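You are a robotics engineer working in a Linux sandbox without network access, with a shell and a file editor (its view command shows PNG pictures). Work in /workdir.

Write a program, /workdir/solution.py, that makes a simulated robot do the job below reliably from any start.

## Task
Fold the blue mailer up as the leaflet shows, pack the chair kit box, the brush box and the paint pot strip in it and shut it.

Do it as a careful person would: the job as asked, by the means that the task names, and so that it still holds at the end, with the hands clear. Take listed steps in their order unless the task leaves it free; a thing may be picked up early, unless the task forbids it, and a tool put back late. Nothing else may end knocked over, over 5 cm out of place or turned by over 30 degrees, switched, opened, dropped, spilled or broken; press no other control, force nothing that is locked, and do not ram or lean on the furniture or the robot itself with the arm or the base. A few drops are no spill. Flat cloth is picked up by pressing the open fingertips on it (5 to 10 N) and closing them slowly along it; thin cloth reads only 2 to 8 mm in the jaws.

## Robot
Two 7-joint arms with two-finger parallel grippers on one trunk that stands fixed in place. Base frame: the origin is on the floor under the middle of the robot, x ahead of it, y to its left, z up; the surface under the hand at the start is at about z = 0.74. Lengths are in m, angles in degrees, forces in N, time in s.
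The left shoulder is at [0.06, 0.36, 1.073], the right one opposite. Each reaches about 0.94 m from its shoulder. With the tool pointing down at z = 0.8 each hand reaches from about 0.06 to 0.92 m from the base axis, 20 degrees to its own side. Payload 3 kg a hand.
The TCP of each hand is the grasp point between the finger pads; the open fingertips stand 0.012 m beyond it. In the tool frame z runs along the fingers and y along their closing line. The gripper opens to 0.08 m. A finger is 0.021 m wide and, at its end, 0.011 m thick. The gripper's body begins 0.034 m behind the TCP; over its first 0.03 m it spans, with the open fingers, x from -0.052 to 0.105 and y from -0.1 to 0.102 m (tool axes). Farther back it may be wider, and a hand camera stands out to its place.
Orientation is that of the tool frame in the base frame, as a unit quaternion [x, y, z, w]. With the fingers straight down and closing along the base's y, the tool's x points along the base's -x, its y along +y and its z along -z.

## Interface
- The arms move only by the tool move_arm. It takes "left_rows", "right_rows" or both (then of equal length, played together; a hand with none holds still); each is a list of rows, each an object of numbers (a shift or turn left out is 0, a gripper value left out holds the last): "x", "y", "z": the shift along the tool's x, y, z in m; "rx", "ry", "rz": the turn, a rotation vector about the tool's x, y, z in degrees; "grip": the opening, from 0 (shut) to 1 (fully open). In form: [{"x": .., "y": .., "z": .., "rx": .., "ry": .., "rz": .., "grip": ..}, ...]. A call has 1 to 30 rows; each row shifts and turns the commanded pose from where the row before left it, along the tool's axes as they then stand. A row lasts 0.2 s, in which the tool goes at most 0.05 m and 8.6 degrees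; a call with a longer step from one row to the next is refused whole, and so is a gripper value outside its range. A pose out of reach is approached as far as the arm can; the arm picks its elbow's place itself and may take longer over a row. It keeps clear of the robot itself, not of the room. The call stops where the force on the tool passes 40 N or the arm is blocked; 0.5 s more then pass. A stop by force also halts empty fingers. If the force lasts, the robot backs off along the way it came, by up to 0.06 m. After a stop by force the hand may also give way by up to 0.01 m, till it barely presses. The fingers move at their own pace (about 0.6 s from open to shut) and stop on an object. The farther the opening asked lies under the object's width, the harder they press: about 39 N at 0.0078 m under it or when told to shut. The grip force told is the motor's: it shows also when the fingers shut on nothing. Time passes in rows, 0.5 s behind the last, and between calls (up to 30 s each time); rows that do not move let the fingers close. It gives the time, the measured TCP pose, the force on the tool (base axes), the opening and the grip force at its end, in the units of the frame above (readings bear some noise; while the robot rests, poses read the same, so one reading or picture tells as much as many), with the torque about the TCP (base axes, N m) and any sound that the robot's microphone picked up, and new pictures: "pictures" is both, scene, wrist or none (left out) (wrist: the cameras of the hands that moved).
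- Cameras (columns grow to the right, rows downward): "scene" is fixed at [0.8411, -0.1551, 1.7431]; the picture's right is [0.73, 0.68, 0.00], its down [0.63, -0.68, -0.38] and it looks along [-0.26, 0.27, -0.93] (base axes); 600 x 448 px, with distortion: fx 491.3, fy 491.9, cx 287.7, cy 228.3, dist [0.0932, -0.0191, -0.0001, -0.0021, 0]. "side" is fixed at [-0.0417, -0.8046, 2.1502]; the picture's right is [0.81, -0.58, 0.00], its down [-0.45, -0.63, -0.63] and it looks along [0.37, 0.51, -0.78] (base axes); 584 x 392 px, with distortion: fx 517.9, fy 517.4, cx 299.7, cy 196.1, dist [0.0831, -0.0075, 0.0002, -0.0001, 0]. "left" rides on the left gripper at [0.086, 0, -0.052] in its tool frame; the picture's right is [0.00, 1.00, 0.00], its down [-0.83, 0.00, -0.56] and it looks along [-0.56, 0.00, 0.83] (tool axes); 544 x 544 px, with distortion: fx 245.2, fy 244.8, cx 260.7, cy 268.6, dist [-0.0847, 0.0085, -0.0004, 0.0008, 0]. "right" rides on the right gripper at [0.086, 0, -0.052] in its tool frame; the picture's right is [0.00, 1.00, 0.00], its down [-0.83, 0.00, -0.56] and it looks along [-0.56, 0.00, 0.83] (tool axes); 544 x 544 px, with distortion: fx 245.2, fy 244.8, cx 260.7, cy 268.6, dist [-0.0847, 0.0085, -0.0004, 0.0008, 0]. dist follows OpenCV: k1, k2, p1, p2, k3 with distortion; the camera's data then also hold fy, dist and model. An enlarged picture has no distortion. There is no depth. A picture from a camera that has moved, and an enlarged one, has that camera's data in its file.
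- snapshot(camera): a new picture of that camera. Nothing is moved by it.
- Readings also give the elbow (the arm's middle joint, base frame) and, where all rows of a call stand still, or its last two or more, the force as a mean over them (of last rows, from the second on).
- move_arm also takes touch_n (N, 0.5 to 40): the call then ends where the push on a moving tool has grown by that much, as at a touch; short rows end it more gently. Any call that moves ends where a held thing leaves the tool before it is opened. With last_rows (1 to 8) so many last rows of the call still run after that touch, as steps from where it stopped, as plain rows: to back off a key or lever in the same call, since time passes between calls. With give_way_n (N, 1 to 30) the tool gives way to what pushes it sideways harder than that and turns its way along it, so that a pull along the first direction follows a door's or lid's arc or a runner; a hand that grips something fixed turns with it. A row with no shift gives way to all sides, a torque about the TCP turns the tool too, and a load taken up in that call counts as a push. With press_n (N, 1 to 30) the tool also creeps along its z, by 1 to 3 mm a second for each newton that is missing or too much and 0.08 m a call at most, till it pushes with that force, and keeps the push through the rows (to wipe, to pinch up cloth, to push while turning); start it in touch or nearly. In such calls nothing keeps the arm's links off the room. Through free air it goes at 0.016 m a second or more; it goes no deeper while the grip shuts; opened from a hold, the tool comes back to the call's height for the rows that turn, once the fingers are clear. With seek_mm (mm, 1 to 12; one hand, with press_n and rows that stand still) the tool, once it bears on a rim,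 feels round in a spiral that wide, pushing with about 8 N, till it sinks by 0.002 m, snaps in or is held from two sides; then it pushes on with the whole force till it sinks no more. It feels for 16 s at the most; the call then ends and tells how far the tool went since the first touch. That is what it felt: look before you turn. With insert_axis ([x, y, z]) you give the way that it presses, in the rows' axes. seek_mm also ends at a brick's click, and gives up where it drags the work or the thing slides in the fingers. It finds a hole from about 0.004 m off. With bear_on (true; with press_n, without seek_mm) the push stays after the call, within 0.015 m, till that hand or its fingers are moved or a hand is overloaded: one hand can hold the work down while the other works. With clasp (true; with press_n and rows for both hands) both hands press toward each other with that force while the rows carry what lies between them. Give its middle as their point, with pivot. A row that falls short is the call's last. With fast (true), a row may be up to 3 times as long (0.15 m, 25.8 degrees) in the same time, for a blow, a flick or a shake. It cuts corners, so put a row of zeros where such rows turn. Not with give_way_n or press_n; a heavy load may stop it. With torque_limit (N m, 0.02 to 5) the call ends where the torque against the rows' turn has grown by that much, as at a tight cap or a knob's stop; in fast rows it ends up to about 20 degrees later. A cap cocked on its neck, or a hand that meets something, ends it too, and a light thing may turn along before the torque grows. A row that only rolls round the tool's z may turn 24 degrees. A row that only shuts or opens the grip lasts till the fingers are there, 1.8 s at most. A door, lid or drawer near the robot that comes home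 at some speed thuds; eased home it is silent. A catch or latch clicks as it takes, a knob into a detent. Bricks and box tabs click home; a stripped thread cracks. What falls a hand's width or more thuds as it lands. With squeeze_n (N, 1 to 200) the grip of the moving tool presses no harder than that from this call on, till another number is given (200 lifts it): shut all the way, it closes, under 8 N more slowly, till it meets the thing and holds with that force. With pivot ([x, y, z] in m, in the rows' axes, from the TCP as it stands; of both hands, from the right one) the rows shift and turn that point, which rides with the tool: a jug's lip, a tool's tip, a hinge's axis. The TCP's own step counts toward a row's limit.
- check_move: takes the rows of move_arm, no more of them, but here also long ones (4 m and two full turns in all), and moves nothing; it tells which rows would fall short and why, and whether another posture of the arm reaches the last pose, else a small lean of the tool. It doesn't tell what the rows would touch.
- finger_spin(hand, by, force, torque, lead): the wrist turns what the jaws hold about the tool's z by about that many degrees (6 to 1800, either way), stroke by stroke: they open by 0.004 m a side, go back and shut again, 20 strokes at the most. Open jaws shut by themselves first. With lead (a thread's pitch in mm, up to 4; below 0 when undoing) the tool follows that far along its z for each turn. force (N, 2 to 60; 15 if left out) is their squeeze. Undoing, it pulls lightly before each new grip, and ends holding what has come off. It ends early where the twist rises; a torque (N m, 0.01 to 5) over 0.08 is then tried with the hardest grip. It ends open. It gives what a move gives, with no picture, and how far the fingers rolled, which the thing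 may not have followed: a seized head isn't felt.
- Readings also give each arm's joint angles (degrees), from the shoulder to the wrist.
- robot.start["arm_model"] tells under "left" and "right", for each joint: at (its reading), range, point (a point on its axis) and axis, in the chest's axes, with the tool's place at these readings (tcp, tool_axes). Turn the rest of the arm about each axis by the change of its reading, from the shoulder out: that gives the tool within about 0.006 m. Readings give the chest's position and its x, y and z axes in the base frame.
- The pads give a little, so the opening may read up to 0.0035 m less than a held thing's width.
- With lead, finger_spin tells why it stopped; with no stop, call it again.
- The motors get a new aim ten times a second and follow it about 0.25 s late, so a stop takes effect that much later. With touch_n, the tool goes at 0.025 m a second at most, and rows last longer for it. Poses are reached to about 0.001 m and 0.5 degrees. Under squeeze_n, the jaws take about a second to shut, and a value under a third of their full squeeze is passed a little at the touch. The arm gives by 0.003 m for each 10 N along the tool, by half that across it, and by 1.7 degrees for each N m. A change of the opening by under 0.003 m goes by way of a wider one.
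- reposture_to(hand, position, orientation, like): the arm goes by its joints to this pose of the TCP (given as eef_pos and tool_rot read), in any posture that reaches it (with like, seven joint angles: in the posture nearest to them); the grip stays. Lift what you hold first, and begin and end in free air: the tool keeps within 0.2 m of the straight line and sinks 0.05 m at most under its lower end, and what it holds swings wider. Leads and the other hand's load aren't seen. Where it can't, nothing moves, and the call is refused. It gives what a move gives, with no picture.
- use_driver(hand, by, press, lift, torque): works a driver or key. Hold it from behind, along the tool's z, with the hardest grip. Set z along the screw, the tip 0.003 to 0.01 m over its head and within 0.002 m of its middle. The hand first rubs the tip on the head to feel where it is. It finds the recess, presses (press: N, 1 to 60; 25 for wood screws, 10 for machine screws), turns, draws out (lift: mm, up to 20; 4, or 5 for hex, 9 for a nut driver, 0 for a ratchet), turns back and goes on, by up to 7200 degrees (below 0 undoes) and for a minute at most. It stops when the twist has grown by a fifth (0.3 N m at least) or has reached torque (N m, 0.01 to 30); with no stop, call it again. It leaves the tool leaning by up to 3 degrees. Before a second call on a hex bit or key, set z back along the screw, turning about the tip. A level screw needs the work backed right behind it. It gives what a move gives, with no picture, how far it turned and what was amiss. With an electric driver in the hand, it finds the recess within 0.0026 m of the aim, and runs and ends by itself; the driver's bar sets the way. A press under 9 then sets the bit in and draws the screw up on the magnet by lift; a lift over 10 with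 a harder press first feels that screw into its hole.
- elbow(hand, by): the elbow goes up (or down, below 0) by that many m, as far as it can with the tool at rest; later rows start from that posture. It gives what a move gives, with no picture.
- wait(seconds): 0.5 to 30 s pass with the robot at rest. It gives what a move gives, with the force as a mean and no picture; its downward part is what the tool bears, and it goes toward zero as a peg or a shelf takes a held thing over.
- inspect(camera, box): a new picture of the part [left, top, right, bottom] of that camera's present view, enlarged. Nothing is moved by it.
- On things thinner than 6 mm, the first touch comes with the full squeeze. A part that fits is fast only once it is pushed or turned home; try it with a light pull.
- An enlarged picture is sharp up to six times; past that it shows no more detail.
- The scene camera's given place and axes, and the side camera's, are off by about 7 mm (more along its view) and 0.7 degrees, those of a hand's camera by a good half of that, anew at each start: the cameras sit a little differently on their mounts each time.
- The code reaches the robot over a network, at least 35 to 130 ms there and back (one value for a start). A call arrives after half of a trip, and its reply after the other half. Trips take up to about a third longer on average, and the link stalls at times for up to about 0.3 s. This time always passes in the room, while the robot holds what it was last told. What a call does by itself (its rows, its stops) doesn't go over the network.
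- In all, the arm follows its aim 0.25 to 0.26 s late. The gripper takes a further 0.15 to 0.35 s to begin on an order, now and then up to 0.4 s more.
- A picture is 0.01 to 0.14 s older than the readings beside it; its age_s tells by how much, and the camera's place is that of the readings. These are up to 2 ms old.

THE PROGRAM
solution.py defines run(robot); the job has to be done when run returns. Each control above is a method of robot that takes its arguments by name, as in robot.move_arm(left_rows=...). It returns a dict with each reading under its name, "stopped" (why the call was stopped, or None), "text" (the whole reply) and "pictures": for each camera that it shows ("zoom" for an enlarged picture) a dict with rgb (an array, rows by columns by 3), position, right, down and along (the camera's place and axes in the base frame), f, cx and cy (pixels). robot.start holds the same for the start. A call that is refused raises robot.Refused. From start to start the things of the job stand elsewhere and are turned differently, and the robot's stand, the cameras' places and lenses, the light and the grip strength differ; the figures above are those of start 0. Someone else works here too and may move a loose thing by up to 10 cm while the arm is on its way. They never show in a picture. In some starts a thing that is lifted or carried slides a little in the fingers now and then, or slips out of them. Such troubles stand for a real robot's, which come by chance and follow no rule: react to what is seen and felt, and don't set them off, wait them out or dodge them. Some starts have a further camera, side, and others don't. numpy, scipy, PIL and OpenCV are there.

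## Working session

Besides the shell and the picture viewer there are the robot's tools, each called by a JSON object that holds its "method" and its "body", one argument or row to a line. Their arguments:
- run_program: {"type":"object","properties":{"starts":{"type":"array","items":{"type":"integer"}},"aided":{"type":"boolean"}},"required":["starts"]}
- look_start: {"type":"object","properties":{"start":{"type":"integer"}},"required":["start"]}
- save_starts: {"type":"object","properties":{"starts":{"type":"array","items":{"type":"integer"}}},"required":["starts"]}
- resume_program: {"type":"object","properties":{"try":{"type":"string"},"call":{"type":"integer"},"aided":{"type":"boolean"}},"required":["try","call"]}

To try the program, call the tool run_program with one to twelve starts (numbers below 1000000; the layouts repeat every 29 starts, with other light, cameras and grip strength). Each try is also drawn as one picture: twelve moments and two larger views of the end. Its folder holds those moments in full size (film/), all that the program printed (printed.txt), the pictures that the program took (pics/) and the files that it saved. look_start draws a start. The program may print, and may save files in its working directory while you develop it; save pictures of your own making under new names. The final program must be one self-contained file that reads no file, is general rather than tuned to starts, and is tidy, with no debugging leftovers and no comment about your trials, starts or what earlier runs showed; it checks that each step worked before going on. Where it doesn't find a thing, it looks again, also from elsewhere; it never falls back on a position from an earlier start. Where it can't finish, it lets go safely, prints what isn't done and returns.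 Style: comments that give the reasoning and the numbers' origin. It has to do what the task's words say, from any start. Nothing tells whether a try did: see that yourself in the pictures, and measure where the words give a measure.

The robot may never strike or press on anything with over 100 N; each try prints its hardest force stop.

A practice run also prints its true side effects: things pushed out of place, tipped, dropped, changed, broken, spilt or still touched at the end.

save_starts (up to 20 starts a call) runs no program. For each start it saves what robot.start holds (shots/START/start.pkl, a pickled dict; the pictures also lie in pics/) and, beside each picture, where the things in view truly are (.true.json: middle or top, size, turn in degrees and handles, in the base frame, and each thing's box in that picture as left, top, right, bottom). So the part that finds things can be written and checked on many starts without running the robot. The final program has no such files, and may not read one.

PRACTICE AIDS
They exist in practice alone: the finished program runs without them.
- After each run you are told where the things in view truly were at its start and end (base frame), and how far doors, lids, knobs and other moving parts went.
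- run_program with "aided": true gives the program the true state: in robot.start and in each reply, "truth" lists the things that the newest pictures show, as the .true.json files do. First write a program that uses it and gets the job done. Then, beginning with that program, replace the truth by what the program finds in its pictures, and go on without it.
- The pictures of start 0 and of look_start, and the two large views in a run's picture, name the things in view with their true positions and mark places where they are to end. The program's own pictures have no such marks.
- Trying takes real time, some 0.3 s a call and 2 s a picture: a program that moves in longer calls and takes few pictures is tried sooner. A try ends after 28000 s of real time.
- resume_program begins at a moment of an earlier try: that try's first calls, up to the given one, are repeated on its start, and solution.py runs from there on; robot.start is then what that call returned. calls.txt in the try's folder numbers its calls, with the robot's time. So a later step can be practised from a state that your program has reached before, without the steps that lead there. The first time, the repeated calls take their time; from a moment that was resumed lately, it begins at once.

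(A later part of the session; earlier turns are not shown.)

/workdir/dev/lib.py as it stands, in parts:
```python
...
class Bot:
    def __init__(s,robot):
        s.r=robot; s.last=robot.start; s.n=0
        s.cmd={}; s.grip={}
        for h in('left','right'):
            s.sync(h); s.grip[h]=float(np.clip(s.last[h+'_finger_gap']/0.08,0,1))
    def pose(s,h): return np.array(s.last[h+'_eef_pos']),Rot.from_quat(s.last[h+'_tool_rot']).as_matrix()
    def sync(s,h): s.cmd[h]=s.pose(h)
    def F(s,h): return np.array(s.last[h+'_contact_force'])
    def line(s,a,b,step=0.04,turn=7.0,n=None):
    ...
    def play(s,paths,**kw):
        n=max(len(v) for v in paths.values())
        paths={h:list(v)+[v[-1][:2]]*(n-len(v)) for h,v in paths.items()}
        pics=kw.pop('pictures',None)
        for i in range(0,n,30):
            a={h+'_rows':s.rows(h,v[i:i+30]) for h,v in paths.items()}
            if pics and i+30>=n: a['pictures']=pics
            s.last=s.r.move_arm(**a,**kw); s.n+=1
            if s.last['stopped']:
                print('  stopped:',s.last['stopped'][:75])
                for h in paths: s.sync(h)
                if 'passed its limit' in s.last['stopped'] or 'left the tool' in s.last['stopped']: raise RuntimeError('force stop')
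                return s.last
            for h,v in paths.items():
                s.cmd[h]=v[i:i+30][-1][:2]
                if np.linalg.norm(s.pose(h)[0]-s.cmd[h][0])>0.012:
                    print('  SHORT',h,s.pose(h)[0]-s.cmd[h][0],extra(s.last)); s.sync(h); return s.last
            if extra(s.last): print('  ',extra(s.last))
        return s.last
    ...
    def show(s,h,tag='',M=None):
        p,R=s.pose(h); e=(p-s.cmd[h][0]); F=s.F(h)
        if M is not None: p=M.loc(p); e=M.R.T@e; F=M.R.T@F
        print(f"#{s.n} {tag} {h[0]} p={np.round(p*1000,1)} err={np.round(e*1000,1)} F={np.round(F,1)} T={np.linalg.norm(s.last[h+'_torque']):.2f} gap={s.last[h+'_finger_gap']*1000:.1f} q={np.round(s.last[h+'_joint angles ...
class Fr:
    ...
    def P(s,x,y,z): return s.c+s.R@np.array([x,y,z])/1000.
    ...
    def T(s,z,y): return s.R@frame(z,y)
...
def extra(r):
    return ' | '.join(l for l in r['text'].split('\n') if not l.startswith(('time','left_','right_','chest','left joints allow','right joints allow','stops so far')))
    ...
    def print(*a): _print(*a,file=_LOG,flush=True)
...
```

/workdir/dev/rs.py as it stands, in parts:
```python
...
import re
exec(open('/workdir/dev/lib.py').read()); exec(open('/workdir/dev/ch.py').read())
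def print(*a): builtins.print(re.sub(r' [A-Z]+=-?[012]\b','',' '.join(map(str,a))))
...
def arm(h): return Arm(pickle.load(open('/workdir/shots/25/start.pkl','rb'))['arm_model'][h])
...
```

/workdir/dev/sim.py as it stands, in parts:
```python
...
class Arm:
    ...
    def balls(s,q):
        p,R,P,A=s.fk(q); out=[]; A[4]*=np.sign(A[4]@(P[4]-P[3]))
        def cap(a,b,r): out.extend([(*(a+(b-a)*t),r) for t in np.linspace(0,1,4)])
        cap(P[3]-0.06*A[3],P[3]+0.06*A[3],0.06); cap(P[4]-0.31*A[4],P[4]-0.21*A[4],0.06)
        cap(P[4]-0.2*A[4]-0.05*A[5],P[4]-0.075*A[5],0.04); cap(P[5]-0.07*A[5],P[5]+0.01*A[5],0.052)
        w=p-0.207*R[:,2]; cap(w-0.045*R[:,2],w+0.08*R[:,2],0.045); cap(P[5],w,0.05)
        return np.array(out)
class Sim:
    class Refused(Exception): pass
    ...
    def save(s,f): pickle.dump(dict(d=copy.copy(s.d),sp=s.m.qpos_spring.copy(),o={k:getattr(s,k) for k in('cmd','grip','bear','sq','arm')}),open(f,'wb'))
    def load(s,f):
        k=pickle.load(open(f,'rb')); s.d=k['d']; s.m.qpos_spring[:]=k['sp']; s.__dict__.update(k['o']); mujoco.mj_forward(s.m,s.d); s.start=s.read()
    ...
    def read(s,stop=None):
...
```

```bash
cd /workdir
python3 - <<'E'
s=open('dev/sim.py').read()
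s=s.replace("cap(P[5],w,0.05)\n","cap(P[5],w,0.05)\n        cap(p+R@[0,-0.075,-0.062],p+R@[0,0.075,-0.062],0.036); cap(p+R@[0.05,0,-0.075],p+R@[0.09,0,-0.06],0.025)\n")
open('dev/sim.py','w').write(s)
s=open('dev/lib.py').read()
i=s.index("            if s.last['stopped']:"); j=s.index("        return s.last\n    def path")
s=s[:i]+'''            note=extra(s.last)
            for h,v in paths.items():
                s.cmd[h]=v[i:i+30][-1][:2]; s.err[h]=s.pose(h)[0]-s.cmd[h][0]
                if s.last['stopped'] or 'out of reach' in note or 'press_n' in kw or np.linalg.norm(s.F(h))<2.5: s.sync(h)
            if note: print('  ',note[:150])
            if s.last['stopped']:
                if 'passed its limit' in s.last['stopped'] or 'left the tool' in s.last['stopped']: raise RuntimeError('force stop')
                return s.last
'''+s[j:]
s=s.replace("def sync(s,h): s.cmd[h]=s.pose(h)","""def sync(s,h):
        p,R=s.pose(h); F=s.F(h)*(np.linalg.norm(s.F(h))>2.5); s.cmd[h]=(p-R@((R.T@F)*(0.00015,0.00015,0.0003)),R)""").replace("s.cmd={}; s.grip={}","s.cmd={}; s.grip={}; s.err={'left':np.zeros(3),'right':np.zeros(3)}").replace("e=(p-s.cmd[h][0]);","e=s.err[h];")
open('dev/lib.py','w').write(s)
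E
python3 dev/rs.py <<'E'
L,R=arm('left'),arm('right'); names='elbow fore bulge j6 j7 offs body cam'.split()
cases=[(0,l,r) for s,l,r in pickle.load(open('/workdir/runs/026_start25/gap.pkl','rb'))][:7:2]+[(1,[17,45,7,100,18,44,51],[49,19,-6,132,-83,23,32]),(0,[20,37,11,119,24,33,54],[49,14,-4,145,-101,23,52])]
for s,l,r in cases:
    a,c=L.balls(np.radians(l)),R.balls(np.radians(r)); g=np.linalg.norm(a[:,None,:3]-c[None,:,:3],axis=2)-a[:,None,3]-c[None,:,3]
    i,j=np.unravel_index(g.argmin(),g.shape); print(bool(s),round(g.min()*1000),names[i//4],names[j//4])
from PIL import Image; import glob
fs=sorted(glob.glob('/workdir/runs/030_start25/film/*.png')); print(fs[5:])
W=Image.new('RGB',(1500,750))
for k,f in enumerate([fs[5],fs[7],fs[8],fs[9],fs[10],fs[11]]): W.paste(Image.open(f).resize((500,375)),(k%3*500,k//3*375))
W.save('/workdir/tmp/a.png')
E
sed -n '36,38p;57,70p' runs/030_start25/calls.txt | tr '\n' ';'
```

```text
False 22 offs offs
False 82 body body
False 10 body body
False 21 offs offs
True 28 j6 body
False 42 j6 body
['/workdir/runs/030_start25/film/05_41s.png', '/workdir/runs/030_start25/film/06_53s.png', '/workdir/runs/030_start25/film/07_66s.png', '/workdir/runs/030_start25/film/08_76s.png', '/workdir/runs/030_start25/film/09_89s.png', '/workdir/runs/030_start25/film/10_102s.png', '/workdir/runs/030_start25/film/11_112s.png']
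36 59.5 s snapshot;37 62.7 s move_arm;38 62.8 s snapshot;57 84.9 s move_arm;58 84.9 s snapshot;59 86.7 s move_arm;60 86.8 s snapshot;61 88.6 s move_arm;62 91.2 s move_arm;63 91.3 s snapshot;64 94.5 s move_arm;65 94.5 s snapshot;66 97.1 s move_arm;67 98.9 s move_arm;68 99.0 s snapshot;69 102.2 s move_arm;70 103.8 s move_arm;
```

View /workdir/tmp/a.png

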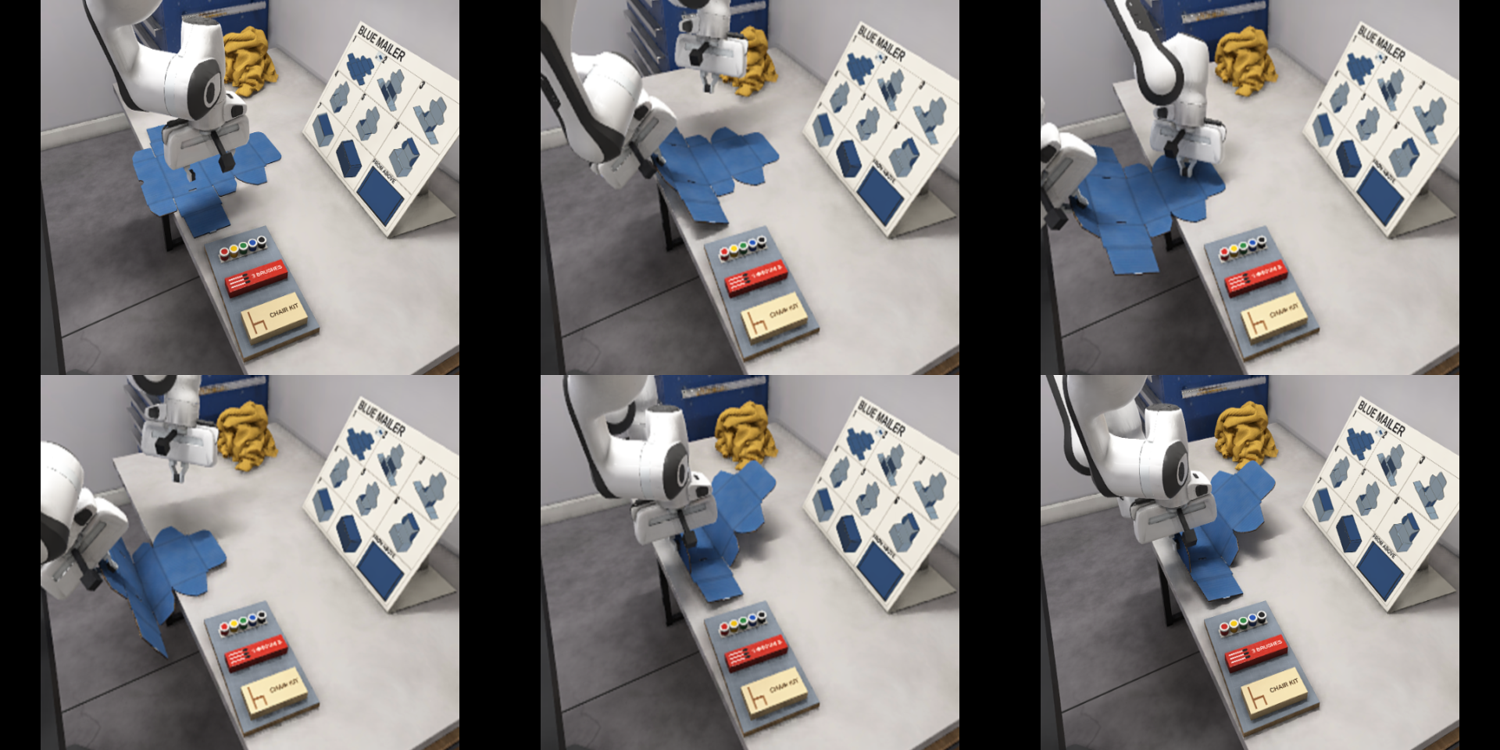

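```bash
cd /workdir; cat dev/lib.py
```

```text
import numpy as np, cv2, json, pickle
from scipy.spatial.transform import Rotation as Rot
np.set_printoptions(precision=4, suppress=True, linewidth=160)
X,Y,Z=np.eye(3)
def rot(axis,deg):
    a=np.asarray(axis,float); return Rot.from_rotvec(a/np.linalg.norm(a)*np.radians(deg)).as_matrix()
def unit(v):
    v=np.asarray(v,float); return v/np.linalg.norm(v)
def frame(z,y):
    z=unit(z); y=np.asarray(y,float); y=unit(y-z*(y@z)); return np.column_stack([np.cross(y,z),y,z])
DOWN=frame(-Z,Y)
class Bot:
    def __init__(s,robot):
        s.r=robot; s.last=robot.start; s.n=0
        s.cmd={}; s.grip={}; s.err={'left':np.zeros(3),'right':np.zeros(3)}
        for h in('left','right'):
            s.sync(h); s.grip[h]=float(np.clip(s.last[h+'_finger_gap']/0.08,0,1))
    def pose(s,h): return np.array(s.last[h+'_eef_pos']),Rot.from_quat(s.last[h+'_tool_rot']).as_matrix()
    def sync(s,h):
        p,R=s.pose(h); F=s.F(h)*(np.linalg.norm(s.F(h))>2.5); s.cmd[h]=(p-R@((R.T@F)*(0.00015,0.00015,0.0003)),R)
    def F(s,h): return np.array(s.last[h+'_contact_force'])
    def line(s,a,b,step=0.04,turn=7.0,n=None):
        (p0,R0),(p1,R1)=a,b
        w=Rot.from_matrix(R0.T@R1).as_rotvec()
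        if n is None: n=max(1,int(np.ceil(max(np.linalg.norm(p1-p0)/step,np.degrees(np.linalg.norm(w))/turn))))
        return [(p0+(p1-p0)*k/n,R0@Rot.from_rotvec(w*k/n).as_matrix()) for k in range(1,n+1)]
    def rows(s,h,poses):
        p,R=s.cmd[h]; out=[]
        for q in poses:
            d=R.T@(q[0]-p); w=np.degrees(Rot.from_matrix(R.T@q[1]).as_rotvec())
            row=dict(x=float(d[0]),y=float(d[1]),z=float(d[2]),rx=float(w[0]),ry=float(w[1]),rz=float(w[2]))
            if len(q)>2 and q[2] is not None: row['grip']=float(q[2])
            out.append(row); p,R=q[0],q[1]
        return out
    def play(s,paths,**kw):
        n=max(len(v) for v in paths.values())
        paths={h:list(v)+[v[-1][:2]]*(n-len(v)) for h,v in paths.items()}
        pics=kw.pop('pictures',None)
        for i in range(0,n,30):
            a={h+'_rows':s.rows(h,v[i:i+30]) for h,v in paths.items()}
            if pics and i+30>=n: a['pictures']=pics
            s.last=s.r.move_arm(**a,**kw); s.n+=1
            note=extra(s.last)
            for h,v in paths.items():
                s.cmd[h]=v[i:i+30][-1][:2]; s.err[h]=s.pose(h)[0]-s.cmd[h][0]
                if s.last['stopped'] or 'out of reach' in note or 'press_n' in kw or np.linalg.norm(s.F(h))<2.5: s.sync(h)
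            if note: print('  ',note[:150])
            if s.last['stopped']:
                if 'passed its limit' in s.last['stopped'] or 'left the tool' in s.last['stopped']: raise RuntimeError('force stop')
                return s.last
        return s.last
    def path(s,h,pts,step=0.04,turn=7.0):
        a=s.cmd[h]; out=[]
        for b in pts:
            b2=(np.array(b[0],float),b[1]); seg=s.line(a,b2,step,turn)
            if len(b)>2: seg[0]=seg[0]+(b[2],)
            out+=seg; a=b2
        return out
    def go(s,h,*pts,step=0.04,turn=7.0,**kw): return s.play({h:s.path(h,pts,step,turn)},**kw)
    def setgrip(s,h,g,**kw): return s.play({h:[s.cmd[h]+(g,)]},**kw)
    def call(s,name,**kw):
        r=getattr(s.r,name)(**kw); s.n+=1
        if 'left_eef_pos' in r: s.last=r
        return r
    def show(s,h,tag='',M=None):
        p,R=s.pose(h); e=s.err[h]; F=s.F(h)
        if M is not None: p=M.loc(p); e=M.R.T@e; F=M.R.T@F
        print(f"#{s.n} {tag} {h[0]} p={np.round(p*1000,1)} err={np.round(e*1000,1)} F={np.round(F,1)} T={np.linalg.norm(s.last[h+'_torque']):.2f} gap={s.last[h+'_finger_gap']*1000:.1f} q={np.round(s.last[h+'_joint angles']).astype(int).tolist()}")
class Fr:
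    def __init__(s,c,yaw): s.c=np.array(c,float); s.yaw=yaw; s.R=rot(Z,yaw)
    def P(s,x,y,z): return s.c+s.R@np.array([x,y,z])/1000.
    def loc(s,p): return s.R.T@(np.array(p)-s.c)
    def T(s,z,y): return s.R@frame(z,y)
def things(r):
    t=r.get('truth',[])
    if isinstance(t,dict): t=t.get('things',t)
    return {x['name']:x for x in t}
def angles(r):
    t=things(r)
    o=' '.join(''.join(w[0] for w in n.split()[2:]).upper()+f"={x['now']:.0f}" for n,x in sorted(t.items()) if 'now' in x)
    if 'blue mailer' in t: m=t['blue mailer']; o+=f" | {m['centre']} yaw {m['yaw']} tilt {m['tilt']}"
    return o
def mailer(r):
    m=things(r)['blue mailer']; return Fr([m['centre'][0],m['centre'][1],0.74],m['yaw'])
def project(pic,P):
    P=np.asarray(P,float)-pic['position']; z=P@pic['along']; x=P@pic['right']/z; y=P@pic['down']/z
    if 'dist' in pic:
        k1,k2,p1,p2,k3=pic['dist']; r2=x*x+y*y; k=1+r2*(k1+r2*(k2+r2*k3))
        x,y=x*k+2*p1*x*y+p2*(r2+2*x*x),y*k+p1*(r2+2*y*y)+2*p2*x*y
    return np.stack([pic['cx']+pic['f']*x,pic['cy']+pic.get('fy',pic['f'])*y],-1)
CAM=np.array([0.086,0,-0.052]); CAM_ALONG=unit([-0.563,0,0.8264])
def cam_pose(eye,target,right):
    """tool pose that puts the hand camera at eye, looking at target"""
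    a=unit(np.array(target)-eye); R=frame(a,right)@frame(CAM_ALONG,Y).T
    return np.array(eye)-R@CAM,R

TIP=np.array([0,0,0.012])
def tip(p,R,off=TIP): return (np.array(p)-R@off,R)
def see(b,tag='',cam='scene'):
    r=b.call('snapshot',camera=cam); print(f'   [{b.n}] {tag}:',angles(r)); return r

def extra(r):
    return ' | '.join(l for l in r['text'].split('\n') if not l.startswith(('time','left_','right_','chest','left joints allow','right joints allow','stops so far')))
def lean(M,az,t):
    """tool frame whose body leans by t degrees toward azimuth az (mailer frame), camera on the upper side"""
    d=np.array([np.cos(np.radians(az)),np.sin(np.radians(az)),0]); t=np.radians(t)
    z=-Z*np.cos(t)-d*np.sin(t); x=-d*np.cos(t)+Z*np.sin(t)
    return M.R@np.column_stack([x,np.cross(z,x),z])
_LOG=open('log.txt','w') if __name__ not in('lib','__main__') else None
if _LOG:
    _print=print
    def print(*a): _print(*a,file=_LOG,flush=True)
def still(b,h,n=2,**kw): return b.play({h:[b.cmd[h]]*n},**kw)
def bear(b,h,n=15,rows=8):
    R=b.cmd[h][1]
    still(b,h,4,press_n=6,insert_axis=[float(v) for v in R.T@(-Z)])
    r=b.play({h:[b.cmd[h]]*rows},press_n=n,bear_on=True,insert_axis=[float(v) for v in R.T@(-Z)]); b.sync(h); return r

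def ang(r,n): return things(r).get('blue mailer '+n,{'now':np.nan})['now']
def drag_to(b,h,c,yaw,n=6,N=5,gain=1.9):
    for k in range(n):
        M=mailer(see(b,'drag'))
        d=np.array(c)-M.c[:2]; da=(yaw-M.yaw+180)%360-180
        if np.linalg.norm(d)<0.005 and abs(da)<4: return M
        R0=M.R@frame(-Z,-Y); R1=rot(Z,da*gain)@R0
        d=d*gain; d*=min(1,0.08/np.linalg.norm(d)); s=M.P(0,0,7)
        b.go(h,tip(s+0.04*Z,R0)+(1,)); b.go(h,tip(s,R0),step=0.02); still(b,h,6,press_n=N); b.sync(h); b.show(h,'down',M)
        p=b.cmd[h][0]; q=p+np.append(d,0)
        b.go(h,(q,R1),step=0.008,turn=3,press_n=N); b.sync(h); b.show(h,'dragged',M); q=b.cmd[h][0]; b.go(h,(q+0.03*Z,R1),(q+(0.03,-0.15,0.08),R1))
    return mailer(see(b))
```

```bash
cd /workdir; cat dev/ch.py; cat dev/e14.py; cat dev/rs.py; cat dev/mk.sh; cat dev/lg
```

```text
OTHER={'left':'right','right':'left'}; SIDE={'left':-1,'right':1}
def cs(a): return np.cos(np.radians(a)),np.sin(np.radians(a))
GR={'right':dict(x=62,r=50,ob=0),'left':dict(x=55,r=52,ob=20)}
def hold(M,h,a,hy=-51.5,hz=1.5,wall=None,back=0):
    """pinch on the front wall; hinge at (hy,hz), tool plane at angle a, wall at angle wall"""
    s=SIDE[h]; c,n=cs(a if wall is None else wall); g=GR[h]
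    R=M.R@rot(X,90-a)@rot(Y,s*g['ob'])@frame(-Z,-Y*s)
    return (M.P(s*g['x'],hy-g['r']*c,hz+g['r']*n)-back/1000*R[:,2],R)
def park(b,h):
    b.go(h,((0.45,-0.42*SIDE[h],1.05),DOWN))
def low(p,R):
    """pose whose lowest fingertip corner is at the height of p"""
    return tip(np.array(p)+Z*(0.0105*abs(R[2,0])+0.011*abs(R[2,1])),R)
def down(b,h): return [float(v) for v in b.cmd[h][1].T@-Z]
def pin(b,h,M,x,y,az,t,N):
    R=lean(M,az,t); b.go(h,low(M.P(x,y,110),R)+(0,),low(M.P(x,y,25),R)); b.go(h,low(M.P(x,y,8),R),step=0.01)
    still(b,h,4,press_n=6,insert_axis=down(b,h)); still(b,h,5,press_n=N,insert_axis=down(b,h),bear_on=True)
    for k in range(2):
        F=b.F(h)*(1,1,0)
        if np.linalg.norm(F)<2: break
        p,R=b.cmd[h]; b.play({h:[(p+F/3500,R)]*3},press_n=N,insert_axis=down(b,h),bear_on=True)
    b.sync(h); b.show(h,'pin',M)
def unpin(b,h):
    p,R=b.cmd[h]; b.go(h,(p+0.02*Z,R),(p+np.array([0.02,-0.08*SIDE[h],0.14]),R))
def seat(b,M,h,N=5,a=90):
    still(b,h,6,press_n=N,insert_axis=down(b,h)); b.sync(h); b.show(h,'seat',M)
    GR[h]['r']=(M.loc(b.pose(h)[0])[2]*1000-1.5)/cs(a)[1]
A0=55
def fork(b,M,st):
    h='right'; pin(b,'left',M,-5,100,135,20,25)
    p,R=hold(M,h,35,wall=-8)
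    b.go(h,(p+np.array([-0.04,0,0.1]),R,0.9),(p+np.array([-0.04,0,0.0]),R),step=0.03); b.go(h,(p,R),hold(M,h,35,wall=20),step=0.01)
    b.play({h:[(q[0],q[1],0.9-0.81*k/11) for k,q in enumerate(b.line(b.cmd[h],hold(M,h,40),n=12))]}); b.setgrip(h,0); b.show(h,'pinch',M); st('pinch')
    b.play({h:[hold(M,h,40+(A0-40)*f/52,51.5-(103+f/20)*cs(f)[0],1.5+(103+f/20)*cs(f)[1]) for f in np.linspace(4,52,13)]}); b.show(h,'page',M); st('page')
    b.play({h:[hold(M,h,A0,51.5-104*cs(f)[0],1.5+104*cs(f)[1]) for f in np.linspace(48,26,5)]})
    unpin(b,'left'); st('unpinned')
def backwall(b,M,E,st,BE=78,PH=82):
    h='right'
    N=Fr([E-0.010-0.1186,max(0.02,M.c[1]-0.06),0.74],-90)
    def link(t):
        be,ph=BE*t,26+(PH-26)*t
        return hold(N,h,A0,118.6-67.1*cs(be)[0]-103*cs(ph)[0],1.5-67.1*cs(be)[1]+103*cs(ph)[1])
    b.go(h,link(0),step=0.02); st('out')
    pin(b,'left',N,-20,195,135,20,25); st('pinned')
    for t0,t1 in((0.05,0.35),(0.4,0.7),(0.73,0.85),(0.88,1)):
        b.play({h:[link(t) for t in np.linspace(t0,t1,6)]}); b.show(h,'link',N); b.show('left','',N); st(f'fold {t1}')
    b.play({h:[link(t) for t in np.linspace(0.95,0.55,6)]}); st('back')
    unpin(b,'left'); park(b,'left'); st('free')
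    B=Fr([E+0.085,M.c[1],0.74],-90)
    p,R=b.cmd[h]; b.go(h,(p+0.075*Z,R),hold(B,h,A0,hz=110),step=0.03); st('over')
    b.go(h,hold(B,h,90,hz=8),step=0.01); seat(b,B,h); st('down')
    return B
def run(robot):
    b=Bot(robot); E=0.452
    def st(tag): see(b,tag,'side')
    park(b,'left'); M=drag_to(b,'right',(E+0.0615,0.07),-90)
    fork(b,M,st); M=backwall(b,M,E,st)
    h='left'
    def ear(ps,up=0):
        Q=rot(Z,-ps); c=np.array([-85,-51.5,1.5])+Q@np.array([-30,0,48+up])
        return (M.P(*c),M.R@Q@rot(Y,-10)@frame(-Z,Y))
    b.go(h,ear(0,60)+(0.5,)); b.go(h,ear(0),step=0.01); b.setgrip(h,0)
    a=0
    for t in (-55,0,45,90):
        b.play({h:[ear(u) for u in np.linspace(a,t,int(abs(t-a)/6)+2)[1:]]}); still(b,h,8)
        T=np.array(b.last[h+'_torque'])+np.cross(b.pose(h)[0]-M.P(-85,-51.5,1.5),b.F(h))
        r=b.call('snapshot',camera='left'); held=ang(r,'left front ear')
        a=t-20*np.sign(t-a)
        g=np.linspace(0.1,1,10); b.play({h:[ear(u)+(k,) for u,k in zip(np.linspace(t,a,10),g)]}); still(b,h,2)
        r=b.call('snapshot',camera='left'); f=ang(r,'left front ear'); print(t,'held',held,'Tz',round(T[2],3),'free',f)
        if np.isnan(f): f=a
        b.play({h:[ear(u) for u in np.linspace(a,f,int(abs(f-a)/6)+2)[1:]]}); a=f; b.setgrip(h,0)
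import sys,time,builtins; sys.path.insert(0,'/workdir/dev')
from sim import *
import re
exec(open('/workdir/dev/lib.py').read()); exec(open('/workdir/dev/ch.py').read())
def print(*a): builtins.print(re.sub(r' [A-Z]+=-?[012]\b','',' '.join(map(str,a))))
def st(tag):
    see(b,tag); print('      ',S.report()); S.shot(tag)
def begin(load=None,**kw):
    global S,b
    S=Sim(**kw)
    if load: S.load(f'/workdir/tmp/{load}.pkl')
    b=Bot(S); b.cmd=dict(S.cmd)

def arm(h): return Arm(pickle.load(open('/workdir/shots/25/start.pkl','rb'))['arm_model'][h])
def scan(h,poses,seeds=10,seed=0):
    """best worst-case joint margin along a pose sequence"""
    A=arm(h); rng=np.random.default_rng(seed); best=(-999,None,None)
    for k in range(seeds):
        q=np.radians([20,20,10,120,rng.uniform(-130,130),60,rng.uniform(-180,100)]); q,e=A.ik(*poses[0],q=q,n=40)
        if e>0.002 or abs(q[2])>2: continue
        worst=999; Q=[]; low=9
        for p in poses:
            q,e=A.ik(*p,q=q,n=14); Q.append(np.round(np.degrees(q)).astype(int)); k=A.balls(q); low=min(low,(k[:,2]-k[:,3]).min()-0.74)
            worst=min(worst,-e*1000 if e>0.002 else np.degrees(np.minimum(q-A.rng[:,0],A.rng[:,1]-q)).min())
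        if worst>best[0]: best=(round(worst),Q,round(low*1000))
    return best
exec(sys.stdin.read())
#!/bin/bash
cat /workdir/dev/lib.py "$@" > /workdir/solution.py
#!/bin/bash
d=$(ls -d /workdir/runs/* | tail -${1:-1} | head -1); echo $d; sed -E 's/ [A-Z]+=-?[01]( |$)/ /g; s/ [A-Z]+=-?[01]( |$)/ /g' $d/log.txt | cut -c1-${2:-200}
```

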